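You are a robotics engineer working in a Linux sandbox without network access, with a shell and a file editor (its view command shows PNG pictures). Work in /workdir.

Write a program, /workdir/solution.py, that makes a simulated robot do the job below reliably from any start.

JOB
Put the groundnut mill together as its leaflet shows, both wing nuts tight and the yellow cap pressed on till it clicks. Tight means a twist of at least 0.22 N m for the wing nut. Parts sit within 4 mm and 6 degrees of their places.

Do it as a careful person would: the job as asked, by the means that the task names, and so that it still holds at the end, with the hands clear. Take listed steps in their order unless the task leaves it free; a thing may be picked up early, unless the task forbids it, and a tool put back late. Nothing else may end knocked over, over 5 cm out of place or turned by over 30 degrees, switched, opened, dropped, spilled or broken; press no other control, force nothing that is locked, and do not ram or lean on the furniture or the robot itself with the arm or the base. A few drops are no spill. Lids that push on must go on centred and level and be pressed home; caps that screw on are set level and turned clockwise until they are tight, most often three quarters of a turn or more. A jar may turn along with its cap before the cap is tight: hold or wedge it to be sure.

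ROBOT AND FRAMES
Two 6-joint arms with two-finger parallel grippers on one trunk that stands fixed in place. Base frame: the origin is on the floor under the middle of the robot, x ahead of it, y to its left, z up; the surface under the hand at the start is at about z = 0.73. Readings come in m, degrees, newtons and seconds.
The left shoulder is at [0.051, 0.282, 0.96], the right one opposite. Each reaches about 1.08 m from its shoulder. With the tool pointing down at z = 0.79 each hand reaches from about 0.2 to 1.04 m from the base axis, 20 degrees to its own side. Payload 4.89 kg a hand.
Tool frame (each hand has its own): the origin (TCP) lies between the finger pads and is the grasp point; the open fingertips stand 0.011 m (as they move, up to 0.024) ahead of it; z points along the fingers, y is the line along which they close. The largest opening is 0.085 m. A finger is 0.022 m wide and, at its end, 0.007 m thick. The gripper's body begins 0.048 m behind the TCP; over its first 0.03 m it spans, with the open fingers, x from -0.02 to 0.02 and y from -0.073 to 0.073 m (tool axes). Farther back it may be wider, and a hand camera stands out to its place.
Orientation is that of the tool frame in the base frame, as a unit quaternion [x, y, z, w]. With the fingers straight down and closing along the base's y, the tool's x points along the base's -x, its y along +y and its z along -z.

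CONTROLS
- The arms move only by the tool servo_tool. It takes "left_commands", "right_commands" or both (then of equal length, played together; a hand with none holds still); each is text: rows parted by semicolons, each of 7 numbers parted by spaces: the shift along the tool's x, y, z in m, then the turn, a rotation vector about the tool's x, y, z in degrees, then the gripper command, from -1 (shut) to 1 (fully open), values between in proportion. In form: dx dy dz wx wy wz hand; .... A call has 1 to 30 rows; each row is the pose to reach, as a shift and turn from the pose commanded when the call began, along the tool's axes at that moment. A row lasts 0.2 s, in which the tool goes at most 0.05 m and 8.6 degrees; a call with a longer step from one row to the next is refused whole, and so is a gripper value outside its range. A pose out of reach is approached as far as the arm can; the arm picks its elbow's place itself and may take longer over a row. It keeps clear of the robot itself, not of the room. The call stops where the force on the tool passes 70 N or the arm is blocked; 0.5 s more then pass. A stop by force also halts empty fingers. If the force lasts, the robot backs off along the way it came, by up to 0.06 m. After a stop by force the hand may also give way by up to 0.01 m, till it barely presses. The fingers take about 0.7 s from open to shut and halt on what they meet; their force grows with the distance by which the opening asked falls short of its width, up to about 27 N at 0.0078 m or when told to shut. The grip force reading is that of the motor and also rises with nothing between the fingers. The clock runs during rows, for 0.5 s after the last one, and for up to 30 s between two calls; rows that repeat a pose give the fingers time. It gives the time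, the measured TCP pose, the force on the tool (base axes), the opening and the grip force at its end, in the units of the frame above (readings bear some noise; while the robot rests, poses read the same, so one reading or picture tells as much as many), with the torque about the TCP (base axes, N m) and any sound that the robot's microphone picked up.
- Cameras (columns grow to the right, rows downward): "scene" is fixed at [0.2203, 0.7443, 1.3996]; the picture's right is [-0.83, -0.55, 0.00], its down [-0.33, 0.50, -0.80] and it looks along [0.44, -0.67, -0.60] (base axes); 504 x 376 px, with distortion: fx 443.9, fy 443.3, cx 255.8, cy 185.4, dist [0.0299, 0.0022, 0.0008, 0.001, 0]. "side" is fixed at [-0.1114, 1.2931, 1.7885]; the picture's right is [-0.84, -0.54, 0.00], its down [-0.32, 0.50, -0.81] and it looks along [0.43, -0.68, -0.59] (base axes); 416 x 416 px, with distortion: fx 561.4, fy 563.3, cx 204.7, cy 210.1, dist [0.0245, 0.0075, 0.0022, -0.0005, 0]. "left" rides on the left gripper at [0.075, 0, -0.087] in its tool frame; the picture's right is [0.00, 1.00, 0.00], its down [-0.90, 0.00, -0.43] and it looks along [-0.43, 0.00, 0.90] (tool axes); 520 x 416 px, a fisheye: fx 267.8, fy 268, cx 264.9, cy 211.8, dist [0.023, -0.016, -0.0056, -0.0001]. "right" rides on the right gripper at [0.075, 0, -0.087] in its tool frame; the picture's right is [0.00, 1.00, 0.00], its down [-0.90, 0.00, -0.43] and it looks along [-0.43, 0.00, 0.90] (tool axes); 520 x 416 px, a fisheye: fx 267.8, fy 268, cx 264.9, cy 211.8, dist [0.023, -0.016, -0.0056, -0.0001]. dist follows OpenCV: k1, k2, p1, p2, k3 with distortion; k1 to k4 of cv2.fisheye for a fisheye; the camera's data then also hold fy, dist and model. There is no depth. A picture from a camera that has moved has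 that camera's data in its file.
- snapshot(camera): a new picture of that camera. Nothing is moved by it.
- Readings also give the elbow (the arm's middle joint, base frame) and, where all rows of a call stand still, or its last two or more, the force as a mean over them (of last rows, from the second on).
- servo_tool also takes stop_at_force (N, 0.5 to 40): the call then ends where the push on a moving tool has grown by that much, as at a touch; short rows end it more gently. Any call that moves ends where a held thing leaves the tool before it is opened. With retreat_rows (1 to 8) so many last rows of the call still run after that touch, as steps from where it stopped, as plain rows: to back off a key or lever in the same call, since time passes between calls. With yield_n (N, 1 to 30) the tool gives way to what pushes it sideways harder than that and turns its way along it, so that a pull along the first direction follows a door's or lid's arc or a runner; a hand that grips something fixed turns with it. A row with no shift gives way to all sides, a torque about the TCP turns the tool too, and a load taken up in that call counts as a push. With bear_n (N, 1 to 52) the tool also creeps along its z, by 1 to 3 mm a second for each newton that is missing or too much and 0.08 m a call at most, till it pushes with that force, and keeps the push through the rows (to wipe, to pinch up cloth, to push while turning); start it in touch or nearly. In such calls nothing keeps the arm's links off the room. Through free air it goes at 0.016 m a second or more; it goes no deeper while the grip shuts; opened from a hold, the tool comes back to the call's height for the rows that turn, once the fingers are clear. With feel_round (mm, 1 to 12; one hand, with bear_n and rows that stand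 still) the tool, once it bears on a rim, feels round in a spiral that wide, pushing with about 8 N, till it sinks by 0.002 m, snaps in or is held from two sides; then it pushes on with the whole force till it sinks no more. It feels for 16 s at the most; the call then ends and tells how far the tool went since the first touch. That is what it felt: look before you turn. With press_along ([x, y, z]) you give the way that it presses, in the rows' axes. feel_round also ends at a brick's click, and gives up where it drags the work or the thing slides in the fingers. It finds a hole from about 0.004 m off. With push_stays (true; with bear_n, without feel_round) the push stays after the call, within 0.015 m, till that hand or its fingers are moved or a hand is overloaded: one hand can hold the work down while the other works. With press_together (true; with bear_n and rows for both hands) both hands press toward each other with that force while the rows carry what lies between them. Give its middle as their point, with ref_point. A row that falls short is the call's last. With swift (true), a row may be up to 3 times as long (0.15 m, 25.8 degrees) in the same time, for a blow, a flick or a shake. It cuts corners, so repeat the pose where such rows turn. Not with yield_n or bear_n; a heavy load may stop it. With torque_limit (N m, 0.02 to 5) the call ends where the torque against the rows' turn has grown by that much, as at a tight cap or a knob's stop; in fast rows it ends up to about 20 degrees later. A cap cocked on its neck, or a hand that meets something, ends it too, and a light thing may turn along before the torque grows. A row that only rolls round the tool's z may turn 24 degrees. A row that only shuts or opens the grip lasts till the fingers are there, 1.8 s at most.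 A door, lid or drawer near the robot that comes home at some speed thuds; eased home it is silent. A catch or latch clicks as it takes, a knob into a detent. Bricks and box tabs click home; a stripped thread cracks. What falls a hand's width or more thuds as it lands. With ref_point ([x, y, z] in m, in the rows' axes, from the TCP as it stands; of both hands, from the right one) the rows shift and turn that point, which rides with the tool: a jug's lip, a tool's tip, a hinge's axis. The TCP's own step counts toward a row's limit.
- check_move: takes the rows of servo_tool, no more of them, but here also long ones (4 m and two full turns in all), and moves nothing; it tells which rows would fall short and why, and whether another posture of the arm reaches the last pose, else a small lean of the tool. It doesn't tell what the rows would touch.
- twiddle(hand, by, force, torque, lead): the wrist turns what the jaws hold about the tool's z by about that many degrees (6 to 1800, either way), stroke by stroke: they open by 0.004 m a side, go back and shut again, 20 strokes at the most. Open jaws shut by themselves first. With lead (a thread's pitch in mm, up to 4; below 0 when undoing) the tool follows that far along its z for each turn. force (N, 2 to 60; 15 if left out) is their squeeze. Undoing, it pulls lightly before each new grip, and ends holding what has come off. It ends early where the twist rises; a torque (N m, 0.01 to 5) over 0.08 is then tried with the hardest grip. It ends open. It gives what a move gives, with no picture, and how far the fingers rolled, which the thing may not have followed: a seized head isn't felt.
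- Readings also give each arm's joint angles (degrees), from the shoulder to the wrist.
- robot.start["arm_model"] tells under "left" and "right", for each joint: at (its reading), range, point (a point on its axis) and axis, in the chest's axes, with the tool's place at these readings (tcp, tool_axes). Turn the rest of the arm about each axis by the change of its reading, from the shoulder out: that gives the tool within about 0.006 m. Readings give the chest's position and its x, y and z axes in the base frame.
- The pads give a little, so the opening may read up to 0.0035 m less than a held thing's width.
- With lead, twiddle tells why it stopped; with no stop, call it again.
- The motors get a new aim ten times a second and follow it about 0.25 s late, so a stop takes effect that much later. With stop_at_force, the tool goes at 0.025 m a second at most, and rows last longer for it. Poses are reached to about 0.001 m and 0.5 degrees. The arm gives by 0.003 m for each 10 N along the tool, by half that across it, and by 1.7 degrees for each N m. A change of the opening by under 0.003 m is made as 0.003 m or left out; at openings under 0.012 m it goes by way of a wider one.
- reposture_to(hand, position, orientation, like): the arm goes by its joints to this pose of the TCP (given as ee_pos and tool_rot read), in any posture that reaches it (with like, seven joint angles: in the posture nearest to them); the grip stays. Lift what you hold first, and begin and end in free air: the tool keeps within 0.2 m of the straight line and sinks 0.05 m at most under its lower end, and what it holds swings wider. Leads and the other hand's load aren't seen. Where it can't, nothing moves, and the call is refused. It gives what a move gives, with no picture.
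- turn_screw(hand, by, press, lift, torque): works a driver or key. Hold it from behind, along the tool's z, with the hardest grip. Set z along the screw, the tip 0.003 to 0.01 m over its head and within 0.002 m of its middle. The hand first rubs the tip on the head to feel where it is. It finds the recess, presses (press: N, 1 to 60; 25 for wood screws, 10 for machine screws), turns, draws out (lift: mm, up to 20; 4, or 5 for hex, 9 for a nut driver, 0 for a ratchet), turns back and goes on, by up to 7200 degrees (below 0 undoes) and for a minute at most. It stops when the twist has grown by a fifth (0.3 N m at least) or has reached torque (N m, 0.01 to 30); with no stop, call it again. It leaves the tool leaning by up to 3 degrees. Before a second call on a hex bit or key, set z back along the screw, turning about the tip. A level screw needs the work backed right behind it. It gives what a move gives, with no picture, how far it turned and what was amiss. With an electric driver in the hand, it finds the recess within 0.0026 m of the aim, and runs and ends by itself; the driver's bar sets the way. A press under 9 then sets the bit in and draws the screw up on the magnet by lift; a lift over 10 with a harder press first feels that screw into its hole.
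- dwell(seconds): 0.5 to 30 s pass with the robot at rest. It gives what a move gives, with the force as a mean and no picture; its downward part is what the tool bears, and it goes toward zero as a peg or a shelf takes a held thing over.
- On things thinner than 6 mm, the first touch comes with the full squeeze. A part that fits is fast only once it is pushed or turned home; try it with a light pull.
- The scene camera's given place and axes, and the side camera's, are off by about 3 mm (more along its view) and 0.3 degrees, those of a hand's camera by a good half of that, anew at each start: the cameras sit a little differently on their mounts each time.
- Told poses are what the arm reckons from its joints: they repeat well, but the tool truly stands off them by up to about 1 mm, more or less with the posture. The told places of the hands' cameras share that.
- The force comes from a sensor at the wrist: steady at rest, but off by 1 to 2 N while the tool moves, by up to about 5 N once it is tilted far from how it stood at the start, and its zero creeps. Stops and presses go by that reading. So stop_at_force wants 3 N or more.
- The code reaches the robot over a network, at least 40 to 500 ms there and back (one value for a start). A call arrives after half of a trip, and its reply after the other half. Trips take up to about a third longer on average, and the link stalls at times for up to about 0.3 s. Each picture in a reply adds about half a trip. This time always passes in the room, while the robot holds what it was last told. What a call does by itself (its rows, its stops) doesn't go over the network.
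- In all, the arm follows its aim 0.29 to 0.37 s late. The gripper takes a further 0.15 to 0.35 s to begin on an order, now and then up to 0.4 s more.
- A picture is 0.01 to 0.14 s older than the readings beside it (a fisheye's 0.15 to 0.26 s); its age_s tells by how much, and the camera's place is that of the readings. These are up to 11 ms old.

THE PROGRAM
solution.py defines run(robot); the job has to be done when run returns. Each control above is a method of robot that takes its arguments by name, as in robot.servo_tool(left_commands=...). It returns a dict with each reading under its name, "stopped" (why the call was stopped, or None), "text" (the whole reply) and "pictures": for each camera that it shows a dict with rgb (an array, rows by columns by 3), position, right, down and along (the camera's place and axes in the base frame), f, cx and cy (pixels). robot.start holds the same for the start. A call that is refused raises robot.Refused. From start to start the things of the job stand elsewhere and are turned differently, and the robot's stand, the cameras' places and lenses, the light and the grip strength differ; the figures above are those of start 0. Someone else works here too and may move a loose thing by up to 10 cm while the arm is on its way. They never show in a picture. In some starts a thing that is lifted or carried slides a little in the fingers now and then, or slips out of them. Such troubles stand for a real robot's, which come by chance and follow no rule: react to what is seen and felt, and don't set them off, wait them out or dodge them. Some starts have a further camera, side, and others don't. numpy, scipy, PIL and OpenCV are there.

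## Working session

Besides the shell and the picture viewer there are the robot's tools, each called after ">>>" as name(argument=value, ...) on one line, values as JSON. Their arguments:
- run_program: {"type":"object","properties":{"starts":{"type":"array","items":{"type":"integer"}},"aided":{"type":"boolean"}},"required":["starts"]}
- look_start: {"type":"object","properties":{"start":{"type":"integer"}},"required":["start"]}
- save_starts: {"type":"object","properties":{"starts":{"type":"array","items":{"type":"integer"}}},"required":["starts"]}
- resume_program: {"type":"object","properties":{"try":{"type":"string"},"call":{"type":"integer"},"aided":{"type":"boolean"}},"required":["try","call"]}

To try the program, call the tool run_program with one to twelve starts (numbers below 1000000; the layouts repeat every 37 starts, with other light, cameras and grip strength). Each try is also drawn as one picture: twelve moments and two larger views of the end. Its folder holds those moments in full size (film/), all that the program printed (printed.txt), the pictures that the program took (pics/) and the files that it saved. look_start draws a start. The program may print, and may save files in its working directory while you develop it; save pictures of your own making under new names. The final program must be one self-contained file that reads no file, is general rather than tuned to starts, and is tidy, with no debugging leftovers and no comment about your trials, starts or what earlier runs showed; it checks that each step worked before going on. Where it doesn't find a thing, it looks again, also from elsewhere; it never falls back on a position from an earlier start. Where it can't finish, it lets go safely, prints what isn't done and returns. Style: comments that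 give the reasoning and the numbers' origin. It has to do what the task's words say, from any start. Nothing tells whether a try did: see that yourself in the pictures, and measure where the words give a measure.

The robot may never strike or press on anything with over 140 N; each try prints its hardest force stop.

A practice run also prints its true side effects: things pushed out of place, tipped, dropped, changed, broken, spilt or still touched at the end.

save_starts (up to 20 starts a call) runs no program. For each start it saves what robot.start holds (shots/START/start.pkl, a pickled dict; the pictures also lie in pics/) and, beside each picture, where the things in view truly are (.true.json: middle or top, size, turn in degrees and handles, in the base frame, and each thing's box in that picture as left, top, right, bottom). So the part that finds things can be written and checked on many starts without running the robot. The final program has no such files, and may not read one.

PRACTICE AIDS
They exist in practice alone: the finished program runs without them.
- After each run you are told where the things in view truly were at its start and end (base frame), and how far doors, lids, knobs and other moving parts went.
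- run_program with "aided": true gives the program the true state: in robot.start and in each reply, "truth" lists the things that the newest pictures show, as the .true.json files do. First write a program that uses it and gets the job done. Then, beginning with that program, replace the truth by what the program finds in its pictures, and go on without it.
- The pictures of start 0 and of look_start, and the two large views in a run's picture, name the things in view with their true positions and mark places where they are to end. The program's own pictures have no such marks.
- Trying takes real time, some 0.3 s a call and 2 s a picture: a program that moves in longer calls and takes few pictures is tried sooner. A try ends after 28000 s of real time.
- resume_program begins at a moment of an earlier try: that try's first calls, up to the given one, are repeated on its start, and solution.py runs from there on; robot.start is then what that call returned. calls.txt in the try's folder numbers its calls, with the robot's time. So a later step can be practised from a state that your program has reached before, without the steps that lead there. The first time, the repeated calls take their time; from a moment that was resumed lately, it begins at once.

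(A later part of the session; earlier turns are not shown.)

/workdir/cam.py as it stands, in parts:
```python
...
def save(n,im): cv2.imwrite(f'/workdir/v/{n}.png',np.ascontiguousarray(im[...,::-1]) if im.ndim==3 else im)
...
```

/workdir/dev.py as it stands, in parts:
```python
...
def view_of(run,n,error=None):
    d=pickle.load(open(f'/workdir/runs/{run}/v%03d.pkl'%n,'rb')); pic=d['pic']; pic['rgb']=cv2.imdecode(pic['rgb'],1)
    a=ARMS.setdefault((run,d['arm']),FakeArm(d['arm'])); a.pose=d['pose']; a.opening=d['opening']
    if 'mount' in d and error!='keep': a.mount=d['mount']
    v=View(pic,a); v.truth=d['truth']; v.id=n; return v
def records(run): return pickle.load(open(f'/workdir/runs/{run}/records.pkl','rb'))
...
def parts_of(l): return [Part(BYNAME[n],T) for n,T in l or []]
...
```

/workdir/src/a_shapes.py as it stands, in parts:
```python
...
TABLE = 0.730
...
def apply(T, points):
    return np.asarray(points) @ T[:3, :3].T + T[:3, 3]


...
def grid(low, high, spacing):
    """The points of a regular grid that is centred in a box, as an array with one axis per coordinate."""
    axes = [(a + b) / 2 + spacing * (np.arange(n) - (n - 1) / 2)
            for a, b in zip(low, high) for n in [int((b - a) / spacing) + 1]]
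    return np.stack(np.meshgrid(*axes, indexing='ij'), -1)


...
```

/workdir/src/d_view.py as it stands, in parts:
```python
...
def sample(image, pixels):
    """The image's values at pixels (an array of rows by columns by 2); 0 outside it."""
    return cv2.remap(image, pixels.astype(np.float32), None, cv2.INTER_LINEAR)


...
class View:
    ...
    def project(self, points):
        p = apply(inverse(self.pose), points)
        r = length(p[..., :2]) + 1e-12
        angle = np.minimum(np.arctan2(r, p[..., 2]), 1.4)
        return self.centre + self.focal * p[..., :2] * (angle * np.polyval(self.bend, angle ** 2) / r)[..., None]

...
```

```bash
cd /workdir; sed -n 1,300p src/i_job.py
```

```text
# ----------------------------------------------------------------------------------------- the job

# Where the hands look over the table from: x, y, yaw and pitch. At this height they clear all that stands on it.
STATIONS = {'left': [(0.64, 0.50, 0, 0), (0.78, 0.48, 0, 15), (0.72, 0.38, 80, 0), (0.76, 0.20, 0, 15), (0.72, 0.14, -80, 0),
                     (0.62, 0.18, 0, 0)],
            'right': [(0.64, -0.12, 0, 0), (0.78, -0.15, 0, 15), (0.72, 0.0, 80, 0), (0.70, -0.13, -80, 0)]}
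STATION_HEIGHT = 1.05
LARGEST_FIRST = [PLATE, BRIDGE, PAN, HOPPER, BURR, CRANK, WORM, SPINDLE, BUSH, CAP, NUT, SPACER]
PITCH = 0.0013  # of the posts' thread
WINGS_FREE = 0.048  # an opening at which the fingers pass round a wing nut
CAP_HOME = 0.2318  # the cap's top over the table, once it has clicked
TIGHT_NUT = 0.34  # N m; the task asks for 0.22, and the wrist's reading is good to about 0.04


class Job:
    def __init__(self, robot):
        self.arms = [Arm(robot, 'left'), Arm(robot, 'right')]
        self.done = 0  # how many of the seats are finished
        self.mill, self.loose, self.holder = [], [], []  # the mill begins with its base
        self.surfaces = np.empty((0, 3))  # of all other things
        self.area = None  # where the parts lay at first, which is certain to be table
        self.fallen, self.mirages = set(), []
        self.active = self.studied_by = self.taken_from = self.seen_in_hand = None
        self.seat_in_doubt = False
        self.surveys = self.setbacks = 0
        self.random = np.random.default_rng(0)

    @property
    def parts(self):
        return self.mill + self.loose + self.holder

    def mounted(self, kind):
        return next(p for p in self.mill if p.kind is kind)

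    def relief(self, *without, also=()):
        return Relief(self.surfaces, *[p.skin for p in self.parts if p not in without], *also)

    def park(self, arm):
        pose = shift(0.45, 0.5 * arm.side, 1.08) @ DOWN
        if length((arm.pose - pose)[:3, 3]) > 0.01:
            arm.travel(pose, self.relief())

    def use(self, arm):
        """Only one arm works at a time; the other waits out of its way."""
        if arm is not self.active:
            self.park(next(other for other in self.arms if other is not arm))
            self.active = arm

    # Seeing

    def survey(self):
        """Finds the mill, the loose parts and everything else on the table; each time from other places."""
        views, relief = [], self.relief()
        offset = self.random.uniform(-0.03, 0.03, 2) * (self.surveys > 0)
        for arm in sorted(self.arms, key=lambda a: a is not self.active):
            self.use(arm)
            arm.asked = OPEN
            for x, y, yaw, pitch in STATIONS[arm.name]:
                pose = shift(*offset + (x, y), STATION_HEIGHT) @ turn(UP, yaw) @ turn(Y, -pitch) @ DOWN
                arm.travel(pose, relief)
                views.append(arm.look())
                arm.follow([shift(x=0.04) @ pose], BRISK)
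                views.append(arm.look())
            if not self.surveys:
                calibrate([view for view in views if view.arm is arm])
        self.surveys += 1
        note('survey', views=views)  #dbg
        surfaces, views = map_surfaces(views), views[::2]
        self.find_mill(views, surfaces)
        self.find_loose(views, surfaces)
        # The parts' models are more exact than the stereo points on them, which scatter by some millimetres.
        near_parts = Relief(*[p.skin for p in self.parts]).height(surfaces, ROOMY)
        surfaces = surfaces[(near_parts < TABLE + 0.001) | (surfaces[:, 2] > near_parts + 0.03)]
        self.surfaces = np.vstack([surfaces + 0.004 * way for way in (X, -X, Y, -Y)])
        if self.area is None:
            self.area = Delaunay([p.middle[:2] for p in self.parts])
        self.studied_by = None
        note('found', job=self)  #dbg

    def find_mill(self, views, surfaces):
        if self.mill and self.refit_mill(best_views(self.mill[0], views, 4), 0.003):
            return
        found = find_parts([BASE], views, [], surfaces)
        if not found:
            raise Retry('the base is not to be seen')
        if not self.mill:
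            self.mill = found
        else:
            self.move_mill(min((found[0].pose @ turn(UP, a) for a in (0, 180)), key=lambda T: -T[:3, 0] @ self.mill[0].pose[:3, 0]))

    def find_loose(self, views, surfaces):
        wanted = sorted((seat.kind for seat in SEATS[len(self.mill) - 1:]), key=LARGEST_FIRST.index)
        self.loose = find_parts(wanted, views, self.mill, surfaces, self.fallen, self.mirages)
        for spindle in self.loose:
            if spindle.kind is SPINDLE and is_upright(spindle):
                tries = [Part(HOLDER, shift(*spindle.pose[:2, 3], TABLE) @ turn(UP, yaw)) for yaw in range(0, 90, 10)]
                near = best_views(tries[0], views, 4)
                self.holder = [max(tries, key=lambda holder: fit(holder, near, (0, 0, 0, 0, 0, 4), neighbours(holder, self.loose)))]

    def move_mill(self, base_pose):
        move = base_pose @ inverse(self.mill[0].pose)
        for part in self.mill:
            part.pose = move @ part.pose

    def refit_mill(self, views, play):
        base = Part(BASE, self.mill[0].pose)
        support = fit(base, views, (play, play, 0, 0, 0, 400 * play), self.mill[1:])
        note('mill', part=base, views=views, support=support, before=self.mill[0].pose)  #dbg
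        if support > SEEN:
            self.move_mill(base.pose)
        return support > SEEN

    def look_round(self, arm, point):
        """Two views from opposite sides of a point, so that what the camera's mount is off by cancels out."""
        self.use(arm)
        arm.asked = OPEN
        way = np.copysign(1, arm.posture(arm.pose)[2])
        relief = self.relief()
        pose = arm.aimed(point, 85 * way)
        # The hand sweeps a circle 0.1 m in radius, its fingers one of 0.055 m.
        ring = np.vstack([apply(pose @ turn(UP, a), hand_points(OPEN)[::5]) for a in range(0, 360, 20)])
        arm.travel(arm.aimed(pose[:3, 3] + max(0, relief.lift(ring, ROOMY) + 0.012) * UP, 85 * way), relief)
        views = [arm.look()]
        arm.roll(180 * way)
        return views + [arm.look()]

    def study_mill(self, arm):
        top = max(p.skin[:, 2].max() for p in self.mill)
        views = self.look_round(arm, (*self.mill[0].pose[:2, 3], top + 0.045))
        self.studied_by = None
        if not self.refit_mill(views, 0.002):
            raise Retry('the base is not where it was')
        # The bush and the spindle have play, and the spindle turns.
        for part in self.mill[-1:] + [p for p in self.mill[:-1] if p.kind is SPINDLE]:
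            if part.kind in (BUSH, SPINDLE) and (part is self.mill[-1] or CRANK not in [p.kind for p in self.mill]):
                before = part.pose
                support = self.refit(part, views, (0.0007, 0.0007, 0, 0, 0, 6 * (part.kind is SPINDLE)))
                note('axis', part=part, views=views, support=support, before=before)  #dbg
        self.studied_by = arm
        return views

    def study_toppled(self, part):
        """A toppled part may lean at any angle, which far views do not tell."""
        arm = min(self.arms, key=lambda a: length(a.shoulder - part.middle))
        views = self.look_round(arm, part.middle + 0.07 * UP)
        others, frame = neighbours(part, self.parts, 0.2), rest_frame(part)
        tries = [Part(part.kind, frame @ turn(Y, a) @ inverse(frame) @ part.pose) for a in (0, 15, -15)]
        support, pose = max(((fit(p, views, rest_play(p, 0.003), others, frame), p.pose) for p in tries), key=lambda f: f[0])
        before, part.pose, part.studied = part.pose, pose, True
        note('toppled', part=part, views=views, support=support, before=before)  #dbg
        if support < SEEN:
            self.mirages.append(Part(part.kind, before))
            raise Retry(f'the {part.kind.name} is not where it was')

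    def refit(self, part, views, play, frame=None):
        """Fits a known part anew, if the views show it; a hexagon is tried at three turns."""
        others = neighbours(part, self.parts, 0.2)
        tries = [Part(part.kind, part.pose @ turn(UP, a)) for a in ((0, 20, -20) if part.kind.period == 60 and play[5] else (0,))]
        support, pose = max(((fit(p, views, play, others, frame), p.pose) for p in tries), key=lambda f: f[0])
        if support > SEEN:
            part.pose = pose
        return support

    def fit_in_hand(self, arm, view, pose, wide):
        """Support and pose (tool frame) of the held part; it can slide along the pads and swing between them."""
        part = Part(arm.load.kind, arm.pose @ pose)
        play = np.array((0.001, 0.0004, 0.001, 1.5 if part.kind is HOPPER else 0.4, 1.0, 0.5 * (part.kind.period > 60)))
        frame = arm.pose @ shift(z=fingertip(arm.opening) - 0.005)
        return fit(part, [view], play * (1 + 2 * wide), self.mill, frame, wide), inverse(arm.pose) @ part.pose

    def check_load(self, arm, view):
        """Follows a slide in the fingers, as the change since the picture at the grip: the model's errors cancel in that."""
        still, slid = (self.fit_in_hand(arm, view, self.seen_in_hand, wide) for wide in (False, True))
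        support, pose = slid if slid[0] > still[0] + 0.04 else still
        before = arm.pose @ arm.load.pose  #dbg
        if support > SEEN:
            arm.load.pose, self.seen_in_hand = pose @ inverse(self.seen_in_hand) @ arm.load.pose, pose
        note('load', part=Part(arm.load.kind, arm.pose @ arm.load.pose), views=[view], support=support, before=before, arm=arm, why='%.2f/%.2f' % (still[0], slid[0]))  #dbg
        if support <= SEEN:
            raise Retry(f'the {arm.load.kind.name} has shifted in the fingers')

    def check_base(self, view, held):
        base = Part(BASE, self.mill[0].pose)
        support = fit(base, [view], (0.001, 0.001, 0, 0, 0, 0.3), [*self.mill[1:], held])
        note('target', part=base, views=[view], support=support, before=self.mill[0].pose)  #dbg
        if support < SEEN or length(base.middle - self.mill[0].middle) > 0.003:
            raise Retry('the base is not where it was')

    def find_in_seat(self, seat, views, near=None):
        """The part that the views show in the seat, or None. Without a pose to start near, each of its turns is tried."""
        others, period = self.mill[:self.done + 1], seat.kind.period
        yaws = range(0, period, 20) if near is None and seat.kind in (NUT, CRANK) else (0,)
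        drops = (0, THREAD / 2, THREAD) if near is None and seat.kind is NUT else (0,)
        tries = [Part(seat.kind, raised(self.seat_pose(seat, near), -drop) @ turn(UP, yaw)) for yaw in yaws for drop in drops]
        play = (0.0007, 0.0007, 0.0015, 0, 0, 6 * (period > 0))
        support, part = max(((fit(p, views, play, others, p.pose), p) for p in tries), key=lambda f: f[0])
        note('seated', part=part, views=views, support=support, before=self.seat_pose(seat, near), colour=float(colour_share(part, views)))  #dbg
        return part if support > SEEN else None

    # Handling

    def grips(self, part, rough=False, also=()):
        """Grips on a part. The working arm is preferred; after setbacks chance has a say, so that they do not repeat."""
        if any(burdens(other, part) for other in neighbours(part, self.loose, 0.15)):
            return []
        return [grip._replace(cost=grip.cost + 0.7 * (grip.arm is not self.active) + self.setbacks * self.random.random() / 2)
                for grip in find_grips(self.arms, part, self.relief(part, also=also), rough)]

    def take(self, part, planner):
        """Plans, looks at the part from just over the grip, plans again if it lies otherwise, and takes it.

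        Returns the plan, or None if there is none.
        """
        if not is_standing(part) and not part.studied:
            self.study_toppled(part)
        for _ in range(5):
            plan = planner(part)
            if plan is None:
                return None
            grip, arm = plan.grip, plan.grip.arm
            note('plan', plan=plan, part=part)  #dbg
            if self.studied_by is not arm and plan.goal[2, 3] > TABLE + 0.01:
                self.study_mill(arm)
                continue
            self.use(arm)
            arm.asked = grip.opening
            arm.travel(raised(grip.pose, grip.hover), self.relief())
            before, view = part.pose, arm.look()
            support = self.refit(part, [view], (0.002, 0.002, 0, 0, 0, rest_play(part, 0.002)[5]), rest_frame(part))
            note('hover', part=part, views=[view], support=support, before=before)  #dbg
            if support <= SEEN:
                self.mirages.append(part)
                raise Retry(f'the {part.kind.name} is not where it was')
            moved = part.pose @ inverse(before)
            if length(apply(moved, part.middle) - part.middle) < 0.003 and Rotation.from_matrix(moved[:3, :3]).magnitude() < 0.06:
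                break
        else:
            raise Retry(f'the {part.kind.name} cannot be made out')
        self.close_on(arm, moved @ grip.pose, part.kind, grip.width)
        if part in self.loose:
            self.loose.remove(part)
            self.taken_from = moved @ grip.pose @ grip.held.pose
            arm.load = Part(part.kind, inverse(arm.pose) @ self.taken_from)
            arm.load.pose[1, 3] = grip.held.pose[1, 3]  # the fingers centre it between them
            view = arm.look()
            support, self.seen_in_hand = self.fit_in_hand(arm, view, arm.load.pose, wide=False)
            note('gripped', views=[view], part=Part(part.kind, arm.pose @ arm.load.pose), support=support, arm=arm, before=arm.pose @ self.seen_in_hand)  #dbg
        return plan

    def close_on(self, arm, pose, kind, width):
        """From over the pose down to it, and shuts the fingers."""
        opening = arm.asked
        arm.settle(raised(pose, arm.pose[2, 3] - pose[2, 3]), np.zeros(3))
        if arm.touch(arm.pose[2, 3] - pose[2, 3], SLOW, 5) and arm.pose[2, 3] > pose[2, 3] + 0.003:
            raise Retry(f'the fingers came down on something at the {kind.name}')
        arm.set_fingers(0.0)
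        if abs(arm.opening - width) > 0.004 or arm.opening < 0.0015:
            arm.set_fingers(opening)
            raise Retry(f'the fingers did not get the {kind.name}')

    def let_go(self, arm, opening):
        """Opens the fingers and lifts them clear. Returns the part, at the pose at which it was let go."""
        part, arm.load = Part(arm.load.kind, arm.pose @ arm.load.pose), None
        arm.set_fingers(opening)
        arm.lift(0.025)
        return part

    def put_down(self, arm, goal):
        arm.travel(raised(goal, 0.02) @ inverse(arm.load.pose), self.relief())
        arm.touch(0.035)
        part = self.let_go(arm, min(round(arm.opening + 0.014, 3), OPEN))
        if lean(part.pose) > 12:
            self.fallen.add(part.kind)
            return self.survey()
        part.pose = shift(*goal[:3, 3]) @ turn(UP, heading(goal[:3, 0]))
        self.loose.append(part)

    def stage(self, part, keep_free=()):
        """Moves a part to a free spot within easy reach, upright. Returns whether it could."""
        plan = self.take(part, lambda p: plan_staging(self.grips(p, rough=True), p, self.relief(p, also=keep_free), self.area))
        if plan:
            self.put_down(plan.grip.arm, plan.goal)
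        return plan is not None

    def make_room(self, part):
        """Moves the neighbour that keeps the hands from a part."""
        def blame(other):
            frees = bool(find_grips(self.arms, part, self.relief(part, other), rough=True))
            return not burdens(other, part), not frees, part.distance(other.skin).min()

        for other in sorted(neighbours(part, self.loose, 0.18), key=blame):
            if other.kind is not SPINDLE and self.stage(other, [part.skin + 0.05 * way for way in (X, -X, Y, -Y)]):
                return
        raise Retry(f'there is no way to take the {part.kind.name}')

    def bring_mill_near(self):
        base = self.mill[0]
        posts = base.skin[base.skin[:, 2] > TABLE + 0.05]
```

```bash
cd /workdir; sed -n 300,570p src/i_job.py
```

```text
        posts = base.skin[base.skin[:, 2] > TABLE + 0.05]

        def slide():
            grips = find_grips(self.arms, base, self.relief(base, also=[posts]))
            return plan_slide(self.arms, grips, base, self.relief(*self.mill, *self.loose), self.loose)

        if slide() is None:
            return self.make_room(base)
        _, swept, in_the_way = slide()
        if in_the_way:
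            if not self.stage(in_the_way[0], [swept]):
                self.make_room(in_the_way[0])
            return
        plan = self.take(base, lambda _: (slide() or [None])[0])
        if plan:
            arm, start = plan.grip.arm, plan.grip.arm.pose
            arm.follow([plan.goal @ inverse(base.pose) @ start], SLOW)
            arm.set_fingers(plan.grip.opening)
            self.move_mill(shift(*(arm.pose - start)[:2, 3]) @ base.pose)
            self.study_mill(arm)

    # Assembling

    def seat_pose(self, seat, near=None):
        """The seat's pose; with near, at that one of its turns which is nearest to that pose."""
        pose = self.mill[0].pose @ shift(seat.x, 0, seat.z)
        if seat.kind in (SPINDLE, BURR, WORM, CRANK, CAP):
            guide = self.mounted(BUSH if seat.kind is SPINDLE else SPINDLE).pose
            pose[:2, 3] = guide[:2, 3]
            if seat.kind is not SPINDLE:
                pose = pose @ turn(UP, wrap(heading(guide[:3, 0]) - heading(pose[:3, 0]), 60))
        if near is None:
            return pose
        off = heading(near[:3, 0]) - heading(pose[:3, 0])
        period = 60 if seat.kind is CRANK else 0 if seat.kind is NUT else seat.kind.period
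        return pose @ turn(UP, off - wrap(off, period) if period else off)

    def seating_plan(self, part, seat):
        # The crank goes on along the bridge, as the leaflet shows it.
        step = 180 if seat.kind is CRANK else 15 if seat.kind is NUT else seat.kind.period or 15
        goals = [self.seat_pose(seat) @ turn(UP, yaw) for yaw in range(0, 360, step)]
        return plan_seating(self.grips(part), seat, goals, self.relief(part))

    def lower(self, arm, seat, goal, rise):
        """Lowers the held part by touch, and returns whether it got well past all its entries."""
        def foot():
            return (arm.pose @ arm.load.pose)[2, 3] - TABLE

        end, low_enough = seat.z + (rise if rise > 0.0015 else -0.004), seat.z + rise + 0.003
        through = max(low_enough, seat.entries[-1] - 0.02)
        # Each leg begins by making up for what the last one strayed.
        for z in [*[entry + 0.004 for entry in seat.entries[1:]], end]:
            if arm.follow([raised(goal, z - seat.z) @ inverse(arm.load.pose)], CREEP, stop_at_force=4):
                break
        twists = iter((15, -30, 45) if seat.kind in (BURR, WORM, CRANK) else (0.8, -1.6) if seat.kind in (PLATE, BRIDGE) else (0,))
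        for _ in range(8):
            note('lowered', foot=foot(), through=low_enough, arm=arm)  #dbg
            start = foot()
            if start < low_enough:
                return True
            if start > through:
                arm.press(8, 3, feel_round=4)
            if foot() > end + 0.001:
                arm.touch(foot() - end, force=4 if foot() > through else 8)
            if foot() > start - 0.003:
                twist = next(twists, None)
                if twist is None or foot() < through:
                    break
                arm.lift(0.003)
                self.turn_load(arm, twist)
                arm.touch(foot() - end)
        note('lowered', foot=foot(), through=through, arm=arm)  #dbg
        return foot() < through

    def turn_load(self, arm, degrees):
        """Turns the held part about its own upright axis."""
        axis = shift(*(arm.pose @ arm.load.pose)[:3, 3])
        arm.follow([axis @ turn(UP, a) @ inverse(axis) @ arm.pose for a in np.linspace(0, degrees, 2 + int(abs(degrees) / 5))[1:]], STEADY)

    def insert(self, seat, plan):
        arm, above = plan.grip.arm, seat.entries[0] + 0.008 - seat.z
        for _ in range(3):
            arm.travel(raised(self.seat_pose(seat, plan.goal), above) @ inverse(arm.load.pose), self.relief())
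            view = arm.look()
            self.check_load(arm, view)
            self.check_base(view, Part(seat.kind, arm.pose @ arm.load.pose))
            goal = self.seat_pose(seat, plan.goal)
            arm.settle(raised(goal, above) @ inverse(arm.load.pose), arm.load.pose[:3, 3])
            if self.lower(arm, seat, goal, plan.rise):
                return
        raise Retry(f'the {seat.kind.name} does not go in')

    def tighten(self, nut):
        """Runs a wing nut down in half turns, then tightens it in small steps against the wrist's reading."""
        hold, arm = HOLDS[NUT], self.active
        poses = [nut.pose @ grip_pose((0, 0, hold.height), yaw, 0, hold.width) for yaw in hold.yaws]
        pose = max(poses, key=lambda p: (arm.spare(p) > -1, arm.posture(p)[2]))
        arm.asked = round(hold.width + 2 * hold.gap, 3)
        arm.travel(raised(pose, 0.015), self.relief())
        self.seat_in_doubt = True
        self.close_on(arm, pose, NUT, hold.width)
        seated = TABLE + self.seat.z - THREAD
        turned, zero, lowest = 0.0, arm.twist, arm.pose[2, 3] + seated - nut.pose[2, 3] + 0.0005

        def regrip():
            """Half a turn back the wings stand as before."""
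            arm.set_fingers(WINGS_FREE)
            arm.roll(-180, sink=arm.pose[2, 3] - lowest if turned > 500 else 0.0)
            arm.set_fingers(0.0)
            if abs(arm.opening - hold.width) > 0.004:
                arm.set_fingers(WINGS_FREE)
                raise Retry('the fingers lost the wing nut')

        # It is pressed lightly until the thread has caught, and turned more slowly toward the end.
        while turned < 3600:
            before = arm.posture(arm.pose)[2]
            if before < -15:
                regrip()
                continue
            stroke = min(180, before + 160)
            stopped = arm.roll(stroke, 22 if turned < 1500 else 9, PITCH * stroke / 360, torque_limit=0.12, **{'bear_n': 4} if turned < 500 else {})
            turned += before - arm.posture(arm.pose)[2]
            note('stroke', arm=arm, turned=turned, zero=zero)  #dbg
            if stopped and abs(arm.twist - zero) > 0.08:
                break
        for _ in range(60):
            if abs(arm.twist - zero) > TIGHT_NUT:
                break
            if arm.posture(arm.pose)[2] < -MOST_ROLL + 4:
                regrip()
            arm.roll(3)
            note('inch', arm=arm, zero=zero)  #dbg
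        tight = abs(arm.twist - zero) > TIGHT_NUT
        note('tight', arm=arm, zero=float(arm.twist - zero), turned=turned)  #dbg
        arm.set_fingers(WINGS_FREE)
        arm.lift(0.03)
        if not tight:
            raise Retry('the wing nut does not get tight')
        seen = self.find_in_seat(self.seat, self.study_mill(arm))
        if seen is None or seen.pose[2, 3] > seated + 0.004:
            raise Retry('the wing nut is not down on the bridge')
        nut.pose, self.seat_in_doubt = seen.pose, False

    def press_cap(self, cap):
        """Presses the cap home with the shut fingertips; its catch takes about 14 N."""
        arm = self.active
        arm.set_fingers(0.0)
        over = arm.aimed((*cap.pose[:2, 3], cap.pose[2, 3] + CAP.height + fingertip(0) + 0.008), arm.posture(arm.pose)[2])
        arm.travel(over, self.relief())
        arm.touch(0.018)
        for force in (24, 34):
            arm.press(force, 10)
            top = arm.pose[2, 3] - fingertip(0) - TABLE
            note('pressed', arm=arm, clicked=arm.snapped, top=top)  #dbg
            if arm.snapped:
                break
        arm.lift(0.04)
        if not arm.snapped and abs(top - CAP_HOME) > 0.0015:
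            self.seat_in_doubt = True
            raise Retry('the cap has not clicked')

    def fill(self, seat):
        """One move toward filling the seat: puts its part in, or brings that where it can be taken from."""
        def urgency(part):
            others = [p for p in self.loose if p.kind is not part.kind]
            return not any(burdens(part, p) for p in neighbours(part, others, 0.15)), min([1, *[p.distance(part.skin).min() for p in others]])

        candidates = sorted((p for p in self.loose if p.kind is seat.kind), key=urgency)
        if not candidates:
            self.fallen.add(seat.kind)
            self.mirages, self.seat_in_doubt = self.mirages[-1:], True
            raise Retry(f'the {seat.kind.name} is not to be seen')
        for part in candidates:
            plan = self.take(part, lambda p: self.seating_plan(p, seat))
            if plan:
                break
        else:
            if not any(self.stage(part) for part in candidates):
                self.make_room(candidates[0])
            return
        arm, self.seat_in_doubt = plan.grip.arm, True
        arm.snapped = False
        self.insert(seat, plan)
        if seat.kind is CRANK:
            self.turn_load(arm, wrap(heading(self.mill[0].pose[:3, 0]) - heading((arm.pose @ arm.load.pose)[:3, 0]), 180))
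        part = self.let_go(arm, plan.grip.opening)
        near = part.pose
        part.pose = self.seat_pose(seat, near)
        self.mill.append(part)
        if self.find_in_seat(seat, self.study_mill(arm), near) is None:
            raise Retry(f'the {seat.kind.name} is not in its seat')
        self.seat_in_doubt = False

    @property
    def seat(self):
        return SEATS[self.done]

    def advance(self):
        if len(self.mill) == 1 and not is_in_reach(self.arms, self.mill[0].pose):
            self.bring_mill_near()
        elif len(self.mill) == self.done + 1:
            self.fill(self.seat)
        else:
            if self.seat.kind is NUT:
                self.tighten(self.mill[-1])
            elif self.seat.kind is CAP:
                self.press_cap(self.mill[-1])
            self.done += 1
            self.setbacks = 0

    def recover(self):
        """Frees the hands, and has a new look at everything."""
        for arm in self.arms:
            if arm.load:
                self.put_down(arm, self.taken_from)
        if self.seat_in_doubt:
            spot = shift(*self.seat_pose(self.seat)[:2, 3], TABLE + POST_TOP) @ DOWN
            arm = max(self.arms, key=lambda a: min(a.spare(spot), 0.03) + 0.005 * (a is self.active))
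            try:
                part = self.find_in_seat(self.seat, self.study_mill(arm))
            except Retry:
                self.survey()
                part = self.find_in_seat(self.seat, self.study_mill(arm))
            self.mill[self.done + 1:], self.seat_in_doubt = [part] * (part is not None), False
            if part:
                return
        self.survey()

    def run(self):
        step = self.survey
        for _ in range(150):
            try:
                step()
                if self.done == len(SEATS):
                    return
                step = self.advance
            except Retry as trouble:
                print(f'Trying again: {trouble}.')
                note('retry', why=str(trouble))  #dbg
                if isinstance(trouble, Slipped):
                    self.fallen.add(trouble.kind)
                self.setbacks += 1
                if self.setbacks > 5:
                    raise GiveUp(trouble)
                step = self.recover
        raise GiveUp('it takes too many moves')

    def finish(self):
        """Puts down what a hand still holds, and takes both hands out of the way."""
        for arm in sorted(self.arms, key=lambda a: a is not self.active):
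            with contextlib.suppress(Retry):
                if arm.load:
                    self.put_down(arm, self.taken_from)
            with contextlib.suppress(Retry):
                arm.load = None
                arm.set_fingers(OPEN)
                self.park(arm)


def run(robot):
    job = Job(robot)
    try:
        job.run()
        print('The mill is together.')
    except GiveUp as why:
        print(f'Not done, because {why}. Still to mount:', ', '.join(seat.kind.name for seat in SEATS[job.done:]))
    job.finish()
```

```bash
cd /workdir; cat lg.py; python3 lg.py 025 7 0 700 'PLAN|RETRY|FOUND|^ +[a-z]|HOVER|TOPPLED' | cut -c1-190 | head -70
```

```text
"""python3 lg.py RUN START t0 t1 [notags|tag regex]"""
import sys,re
run,s,t0,t1=sys.argv[1],sys.argv[2],float(sys.argv[3]),float(sys.argv[4]); pat=sys.argv[5] if len(sys.argv)>5 else ''
keep=False
for l in open(f'/workdir/runs/{run}_start{s}/log.txt'):
    m=re.match(r' *(\d+\.\d) ',l)
    if m: keep=t0<=float(m.group(1))<=t1 and (re.search(pat,l) if pat else ' SETTLE' not in l)
    if keep:
        l=re.sub(r' +cpu.*','',l.rstrip()).replace("'stop_at_force'",'S').replace("'bear_n', 'press_along', 'feel_round'",'feel').replace("'bear_n', 'press_along'",'press').replace('the left tool went since the first touch','went').replace('the right tool went since the first touch','went')
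        l=re.sub(r'stopped in row \d+ \(\w+ hand\): ','',l); l=re.sub(r'; the commanded pose.*?\'','\'',l); l=l.replace(' []','').replace("it sank and bears again, or is held from two sides",'sank')
        print(re.sub(r' +',' ',l).replace('[ ','[').replace(' ]',']')[:230])
 68.1 FOUND
 base [0.8639 0.076 0.8235] lean 0 ERR [-1.1 1. 0.5] yaw -0.4 tilt 0/0.0
 plate [0.7473 0.0737 0.736] lean 0 ERR [-1.7 1.7 0.] yaw -0.9 tilt 0/0.0
 bridge [0.6441 0.067 0.736] lean 0 ERR [-2.9 1. 0.] yaw -0.3 tilt 0/0.0
 pan [0.8936 0.2917 0.747] lean 0 ERR [-2.4 0.7 0.] tilt 0/0.0
 hopper [0.7469 0.3264 0.76] lean 0 ERR [-2.1 1.4 0.] tilt 0/0.0
 burr [0.6402 0.2178 0.7375] lean 0 ERR [-2.8 0.8 0.5] yaw -12.7 tilt 0/0.0
 crank [0.6847 -0.0934 0.759] lean 0 ERR [-2.3 -0.4 0.] yaw -0.9 tilt 0/0.0
 worm [0.7278 0.2187 0.75] lean 0 ERR [-1.2 0.7 0.] yaw 0.2 tilt 0/0.0
 spindle [0.9122 -0.1448 0.8427] lean 0 ERR [-1.8 0.2 -0.2] yaw 27.6 tilt 0/0.0
 bush [0.9601 0.1584 0.748] lean 0 ERR [-1.9 1.4 0.] tilt 0/0.0
 cap [0.7898 -0.0419 0.739] lean 0
 wing nut [0.8111 -0.126 0.7388] lean 0 ERR [-1.9 -2. -0.2] yaw 1.3 tilt 0/0.0
 wing nut [0.9915 0.0879 0.7388] lean 0 ERR [-5.5 -1.1 -0.2] yaw 0.0 tilt 0/0.0
 spacer [0.9689 0.0128 0.762] lean 0 ERR [0.9 -0.2 0.] tilt 0/0.0
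 spacer [0.9231 -0.0393 0.762] lean 0 ERR [-0.9 -1.3 0.] tilt 0/0.0
 spacer [0.7057 0.1186 0.762] lean 0 ERR [0.7 0.6 0.] tilt 0/0.0
 spacer [0.7243 0.0711 0.774] lean 0 ERR [-1.7 2.1 0.] tilt 0/0.0
 holder [0.9122 -0.1448 0.7525] lean 0
 68.1 PLAN spacer [0.9231 -0.0393 0.762] right cost 1.8/3.7 tilt 15->15 roll -16->-17 rise 0.000 goal [0.75 -0.085 0.73]
 89.1 HOVER spacer [0.9232 -0.0383 0.762] sup 0.71 moved [0.1 1.1 0.] rot [0. 0. 0.] ERR [-0.8 -0.3 0.] tilt 0/0.0 [21]
 109.2 PLAN cap [0.7898 -0.0419 0.739] right cost 0.0/1.1 tilt 0->0 roll 12->6 rise 0.000 goal [0.69 0.005 0.73]
 116.8 HOVER cap [0.7906 -0.0421 0.739] sup 0.57 moved [0.8 -0.2 0.] rot [0. 0. 0.] [23]
 134.7 PLAN bush [0.9601 0.1584 0.748] left cost 1.7/4.6 tilt 15->15 roll -39->-44 rise 0.000 goal [0.78 0.245 0.73]
 157.4 HOVER bush [0.9615 0.1572 0.748] sup 0.44 moved [1.5 -1.2 0.] rot [0. 0. 0.] ERR [-0.5 0.2 0.] tilt 0/0.0 [25]
 177.8 PLAN spacer [0.9689 0.0128 0.762] left cost 2.0/5.7 tilt 30->30 roll -14->-21 rise 0.000 goal [0.69 0.17 0.73]
 186.4 HOVER spacer [0.9673 0.0128 0.762] sup 0.62 moved [-1.6 0. 0.] rot [0. 0. 0.] ERR [-0.7 -0.2 0.] tilt 0/0.0 [27]
 209.3 PLAN spacer [0.7243 0.0711 0.774] left cost 0.0/1.5 tilt 0->0 roll 17->2 rise 0.000 goal [0.69 0.26 0.73]
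 214.6 HOVER spacer [0.7249 0.0698 0.774] sup 0.43 moved [0.6 -1.3 0.] rot [0. 0. 0.] ERR [-1.1 0.8 0.] tilt 0/0.0 [29]
 233.7 PLAN spacer [0.7057 0.1186 0.762] left cost 0.0/1.6 tilt 0->0 roll 14->15 rise 0.000 goal [0.69 0.11 0.73]
 240.3 HOVER spacer [0.7045 0.1178 0.762] sup 0.37 moved [-1.2 -0.8 0.] rot [0. 0. 0.] ERR [-0.5 -0.2 0.] tilt 0/0.0 [31]
 260.0 PLAN spacer [0.69 0.11 0.762] left cost 0.0/1.6 tilt 0->0 roll 15->15 rise 0.000 goal [0.69 0.11 0.73]
 265.5 HOVER spacer [0.6905 0.1098 0.762] sup 0.49 moved [0.5 -0.2 0.] rot [0. 0. 0.] ERR [-0.5 -0.2 0.] tilt 0/0.0 [33]
 286.8 PLAN spacer [0.69 0.11 0.762] left cost 0.0/1.6 tilt 0->0 roll 15->15 rise 0.000 goal [0.69 0.11 0.73]
 292.2 HOVER spacer [0.6903 0.1098 0.762] sup 0.51 moved [0.3 -0.2 0.] rot [0. 0. 0.] ERR [-0.7 -0.2 0.] tilt 0/0.0 [35]
 313.4 PLAN spacer [0.69 0.11 0.762] left cost 0.0/1.6 tilt 0->0 roll 15->15 rise 0.000 goal [0.69 0.11 0.73]
 319.0 HOVER spacer [0.6892 0.1092 0.762] sup 0.49 moved [-0.8 -0.8 0.] rot [0. 0. 0.] ERR [-0.8 0.2 0.] tilt 0/0.0 [37]
 340.3 PLAN spacer [0.69 0.11 0.762] left cost 0.0/1.6 tilt 0->0 roll 15->15 rise 0.000 goal [0.69 0.11 0.73]
 345.7 HOVER spacer [0.6901 0.1101 0.762] sup 0.49 moved [0.1 0.1 0.] rot [0. 0. 0.] ERR [-0.9 0.1 0.] tilt 0/0.0 [39]
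 367.1 PLAN spacer [0.69 0.11 0.762] left cost 0.0/1.6 tilt 0->0 roll 15->15 rise 0.000 goal [0.69 0.11 0.73]
 372.6 HOVER spacer [0.69 0.1108 0.762] sup 0.51 moved [0. 0.8 0.] rot [0. 0. 0.] ERR [-1. -0.2 0.] tilt 0/0.0 [41]
 394.1 PLAN spacer [0.69 0.11 0.762] left cost 0.0/1.6 tilt 0->0 roll 15->15 rise 0.000 goal [0.69 0.11 0.73]
 399.8 HOVER spacer [0.691 0.1096 0.762] sup 0.50 moved [1. -0.4 0.] rot [0. 0. 0.] ERR [-1. -0.4 0.] tilt 0/0.0 [43]
 419.2 PLAN spacer [0.69 0.11 0.762] left cost 0.0/1.6 tilt 0->0 roll 15->15 rise 0.000 goal [0.69 0.11 0.73]
 425.1 HOVER spacer [0.6902 0.1096 0.762] sup 0.50 moved [0.2 -0.4 0.] rot [0. 0. 0.] ERR [-0.8 -0.4 0.] tilt 0/0.0 [45]
 442.5 PLAN spacer [0.69 0.11 0.762] left cost 0.0/1.6 tilt 0->0 roll 15->15 rise 0.000 goal [0.69 0.11 0.73]
 448.2 HOVER spacer [0.6905 0.1093 0.762] sup 0.50 moved [0.5 -0.7 0.] rot [0. 0. 0.] ERR [-0.5 -0.7 0.] tilt 0/0.0 [47]
 469.5 PLAN spacer [0.69 0.11 0.762] left cost 0.0/1.6 tilt 0->0 roll 15->15 rise 0.000 goal [0.69 0.11 0.73]
 475.0 HOVER spacer [0.69 0.1094 0.762] sup 0.52 moved [0. -0.6 0.] rot [0. 0. 0.] ERR [-1. -0.6 0.] tilt 0/0.0 [49]
 492.2 PLAN spacer [0.69 0.11 0.762] left cost 0.0/1.6 tilt 0->0 roll 15->15 rise 0.000 goal [0.69 0.11 0.73]
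 498.1 HOVER spacer [0.6908 0.1101 0.762] sup 0.51 moved [0.8 0.1 0.] rot [0. 0. 0.] ERR [-1.2 0.1 0.] tilt 0/0.0 [51]
 519.5 PLAN spacer [0.69 0.11 0.762] left cost 0.0/1.6 tilt 0->0 roll 15->15 rise 0.000 goal [0.69 0.11 0.73]
 525.2 HOVER spacer [0.69 0.1094 0.762] sup 0.48 moved [0. -0.6 0.] rot [0. 0. 0.] ERR [-1. -0.6 0.] tilt 0/0.0 [53]
 546.4 PLAN spacer [0.69 0.11 0.762] left cost 0.0/1.6 tilt 0->0 roll 15->15 rise 0.000 goal [0.69 0.11 0.73]
 552.2 HOVER spacer [0.6895 0.1095 0.762] sup 0.48 moved [-0.5 -0.5 0.] rot [0. 0. 0.] ERR [-0.5 -0.5 0.] tilt 0/0.0 [55]
 573.5 PLAN spacer [0.69 0.11 0.762] left cost 0.0/1.6 tilt 0->0 roll 15->15 rise 0.000 goal [0.69 0.11 0.73]
 579.4 HOVER spacer [0.69 0.1101 0.762] sup 0.49 moved [0. 0.1 0.] rot [0. 0. 0.] ERR [-1. 0.1 0.] tilt 0/0.0 [57]
 598.6 PLAN spacer [0.69 0.11 0.762] left cost 0.0/1.6 tilt 0->0 roll 15->15 rise 0.000 goal [0.69 0.11 0.73]
 604.6 HOVER spacer [0.6903 0.1103 0.762] sup 0.50 moved [0.3 0.3 0.] rot [0. 0. 0.] ERR [-0.7 0.3 0.] tilt 0/0.0 [59]
 622.0 PLAN spacer [0.69 0.11 0.762] left cost 0.0/1.6 tilt 0->0 roll 15->15 rise 0.000 goal [0.69 0.11 0.73]
 627.9 HOVER spacer [0.6902 0.1101 0.762] sup 0.49 moved [0.2 0.1 0.] rot [0. 0. 0.] ERR [-0.8 0.1 0.] tilt 0/0.0 [61]
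 647.2 PLAN spacer [0.69 0.11 0.762] left cost 0.0/1.6 tilt 0->0 roll 15->15 rise 0.000 goal [0.69 0.11 0.73]
 652.8 HOVER spacer [0.6902 0.1098 0.762] sup 0.49 moved [0.2 -0.2 0.] rot [0. 0. 0.] ERR [-0.8 -0.2 0.] tilt 0/0.0 [63]
 669.9 PLAN spacer [0.69 0.11 0.762] left cost 0.0/1.6 tilt 0->0 roll 15->15 rise 0.000 goal [0.69 0.11 0.73]
 675.8 HOVER spacer [0.6897 0.1099 0.762] sup 0.47 moved [-0.3 -0.1 0.] rot [0. 0. 0.] ERR [-1.3 -0.1 0.] tilt 0/0.0 [65]
 692.9 PLAN spacer [0.69 0.11 0.762] left cost 0.0/1.6 tilt 0->0 roll 15->15 rise 0.000 goal [0.69 0.11 0.73]
 698.7 HOVER spacer [0.6893 0.1101 0.762] sup 0.48 moved [-0.7 0.1 0.] rot [0. 0. 0.] ERR [-0.7 0.1 0.] tilt 0/0.0 [67]
```

```bash
cd /workdir; cat dev.py; ls runs/025_start7 | grep -v '^v[0-9]' | head -20; cat cam.py | head -40
```

```text
import sys,pickle,glob,time,json
def source(upto='x'):
    return ''.join(open(f).read() for f in sorted(glob.glob('/workdir/src/*.py')) if f.split('/')[-1][0]<=upto)
def note(*a,**k): pass
exec(compile(source(),'solution','exec'))
from cam import save,tile,load
np.set_printoptions(precision=4,suppress=True,linewidth=200)
KINDS={'mill base':BASE,'paste pan':PAN,'spindle bush':BUSH,'mill spindle':SPINDLE,'grinding burr':BURR,'feed worm':WORM,'post spacer':SPACER,'grinding plate':PLATE,'mill hopper':HOPPER,'mill bridge':BRIDGE,'wing nut':NUT,'mill crank':CRANK,'spindle cap':CAP}
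def true_pose(t):
    k=KINDS[t['name']]; mid=(k.low+k.high)/2
    T=shift(*t['centre'])@turn(UP,t['yaw'])
    if t['tilt']>5: return T@turn(Y,t['tilt'])@shift(*-mid)
    T=T@shift(*-mid); T[2,3]=t['foot_top_z'][0]
    return T
def all_truth(ds):
    out={}
    for d in ds:
        for t in d['truth'] or []:
            if t['name'] in KINDS: out[(t['name'],tuple(t['centre']))]=t
    return list(out.values())
class FakeArm:
    def __init__(s,name):
        s.name=name; s.wood=np.array([165,125,108.]); s.opening=0.085; s.mount_error=np.eye(4)
        s.mount=np.eye(4); a=unit(np.array([-0.4305,0,0.9026])); s.mount[:3,:3]=np.c_[Y,np.cross(a,Y),a]; s.mount[:3,3]=[0.0751,0,-0.0877]
def survey_data(start,run='023'):
    ds=[load(f'{run}_start{start}/'[:-1]+'','s%02d'%k) if 0 else pickle.load(open(f'/workdir/runs/{run}_start{start}/s%02d.pkl'%k,'rb')) for k in range(16)]
    arms=[FakeArm('left'),FakeArm('right')]
    views=[]
    for k,d in enumerate(ds):
        a=arms[k//8]; a.pose=shift(*d['p']); a.pose[:3,:3]=Rotation.from_quat(d['q']).as_matrix(); views.append(View(d['pic'],a))
    return views,all_truth(ds),arms
STARTS=[1,2,3,5,6,8,15,16,18,25,29,36]
def draw(parts,view,focus=None,size=400,gamma=1,others=()):
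    pts=[]
    for p in parts:
        e=Edges(p,[view],others); 
        if len(e.points): pts.append(view.project(e.points))
    if not pts: return np.zeros((size,size,3),np.uint8)
    uv=np.vstack(pts); c=(uv.min(0)+uv.max(0))/2; half=max((uv.max(0)-uv.min(0)).max()/2+6,12)
    s=size/(2*half); M=np.array([[s,0,size/2-s*c[0]],[0,s,size/2-s*c[1]]])
    im=cv2.warpAffine(view.rgb,M,(size,size),flags=cv2.INTER_CUBIC); im=(255*(im.clip(0,255)/255)**gamma).astype(np.uint8)
    for u in uv@M[:,:2].T+M[:,2]: cv2.circle(im,tuple(np.round(u).astype(int)),1,(0,255,0),-1)
    return np.ascontiguousarray(im[::-1,::-1])
ARMS={}
def view_of(run,n,error=None):
    d=pickle.load(open(f'/workdir/runs/{run}/v%03d.pkl'%n,'rb')); pic=d['pic']; pic['rgb']=cv2.imdecode(pic['rgb'],1)
    a=ARMS.setdefault((run,d['arm']),FakeArm(d['arm'])); a.pose=d['pose']; a.opening=d['opening']
    if 'mount' in d and error!='keep': a.mount=d['mount']
    v=View(pic,a); v.truth=d['truth']; v.id=n; return v
def records(run): return pickle.load(open(f'/workdir/runs/{run}/records.pkl','rb'))
BYNAME={k.name:k for k in [*KINDS.values(),HOLDER]}
def parts_of(l): return [Part(BYNAME[n],T) for n,T in l or []]
NAMES={k.name:n for n,k in KINDS.items()}
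def truth_of(part,views):
    c=[t for v in views for t in v.truth if t['name']==NAMES.get(part.kind.name)]
    return min(c,key=lambda t:length(part.middle-t['centre'])) if c else None
def calibrate_run(run):
    V=[view_of(run,n,'keep') for n in range(1,21)]
    for name in ('left','right'): calibrate([v for v in V if v.arm.name==name])
calls.txt
film
film.png
log.txt
pics
printed.txt
records.pkl
solution.py
import numpy as np, cv2, pickle, glob
def project(pic,P):
    P=np.asarray(P,float); d=P-pic['position']
    x=d@pic['right']; y=d@pic['down']; z=d@pic['along']
    k=pic['dist']
    if pic['model']=='fisheye':
        r=np.hypot(x,y)+1e-12; t=np.arctan2(r,z); t2=t*t
        s=t*(1+t2*(k[0]+t2*(k[1]+t2*(k[2]+t2*k[3]))))/r
        return np.stack([pic['cx']+pic['f']*x*s,pic['cy']+pic['fy']*y*s],-1)
    x=x/z;y=y/z;r2=x*x+y*y;s=1+k[0]*r2+k[1]*r2*r2+k[4]*r2**3
    return np.stack([pic['cx']+pic['f']*(x*s+2*k[2]*x*y+k[3]*(r2+2*x*x)),pic['cy']+pic['fy']*(y*s+k[2]*(r2+2*y*y)+2*k[3]*x*y)],-1)
def ray(pic,uv):
    uv=np.asarray(uv,float);k=pic['dist']
    x=(uv[...,0]-pic['cx'])/pic['f'];y=(uv[...,1]-pic['cy'])/pic['fy']
    rd=np.hypot(x,y)+1e-12;t=rd.copy()
    for _ in range(10):
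        t2=t*t;t=rd/(1+t2*(k[0]+t2*(k[1]+t2*(k[2]+t2*k[3]))))
    s=np.sin(t)/rd
    return (x*s)[...,None]*pic['right']+(y*s)[...,None]*pic['down']+np.cos(t)[...,None]*pic['along']
def hit(pic,uv,z):
    d=ray(pic,uv);return pic['position']+d*((z-pic['position'][2])/d[...,2])[...,None]
def plane(pic,o,a,b,half,res):
    """image of plane through o; columns along a, rows along b"""
    hx,hy=(half,half) if np.isscalar(half) else half
    u=np.arange(-hx,hx+res/2,res);v=np.arange(-hy,hy+res/2,res)
    P=np.asarray(o)+u[None,:,None]*np.asarray(a,float)+v[:,None,None]*np.asarray(b,float)
    uv=project(pic,P).astype(np.float32)
    return cv2.remap(pic['rgb'],uv[...,0],uv[...,1],cv2.INTER_CUBIC)
def load(run,n):
    return pickle.load(open(glob.glob(f'/workdir/runs/{run}*/{n}.pkl')[0],'rb'))
def tri(obs):
    A=np.zeros((3,3));b=np.zeros(3)
    for pic,uv in obs:
        d=ray(pic,np.array(uv,float));M=np.eye(3)-np.outer(d,d);A+=M;b+=M@pic['position']
    return np.linalg.solve(A,b)
def save(n,im): cv2.imwrite(f'/workdir/v/{n}.png',np.ascontiguousarray(im[...,::-1]) if im.ndim==3 else im)
def grid(im,res,step=0.005,label=None):
    im=np.ascontiguousarray(im).copy();h,w=im.shape[:2]
    n=int(w*res/2/step)
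    for k in range(-n,n+1):
```

```bash
cd /workdir; cat > plan_view.py <<'EOF'
"""python3 plan_view.py RUN START... : top view mosaics of the survey with the relief"""
from dev import *
def mosaic(run,ids=range(1,21)):
    G=grid((0.25,-0.75,TABLE),(1.35,0.95,TABLE),0.003)[:,:,0]
    acc=[];
    for n in ids:
        v=view_of(run,n); p=v.project(G); m=sample(v.unscreened,p)>0.9
        im=sample(v.rgb,p); im[~m]=np.nan; acc.append(im)
    import warnings; warnings.simplefilter('ignore')
    im=np.nan_to_num(np.nanmedian(acc,axis=0)).clip(0,255).astype(np.uint8)
    rec=[r for r in records(run) if r['tag']=='found'][0]
    px=lambda P:np.rint((P[:,:2]-G[0,0,:2])/0.003).astype(int)
    for q in px(rec['surfaces']):
        if 0<=q[0]<im.shape[0] and 0<=q[1]<im.shape[1]: im[q[0],q[1]]=(0,255,255)
    for p in parts_of(rec['mill']+rec['loose']):
        for q in px(apply(p.pose,p.kind.rim_points)): im[q[0],q[1]]=(0,255,0)
    im=np.ascontiguousarray(im)
    for x in np.arange(0.3,1.4,0.1):
        for y in np.arange(-0.7,1,0.1):
            q=px(np.array([[x,y,0]]))[0]; cv2.circle(im,(int(q[1]),int(q[0])),2 if abs(y)<0.01 or abs(x-0.5)<0.01 else 1,(255,255,255),-1)
    return im[::-1,::-1]
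if __name__=='__main__':
    ims=[mosaic(f'{sys.argv[1]}_start{s}') for s in sys.argv[2:]]
    while len(ims)%3: ims.append(ims[0]*0)
    save('plan',np.vstack([np.hstack(ims[k:k+3]) for k in range(0,len(ims),3)]))
EOF
python3 plan_view.py 025 7 8 16 20 1 25 15 0 4
```

```text
(no output)
```

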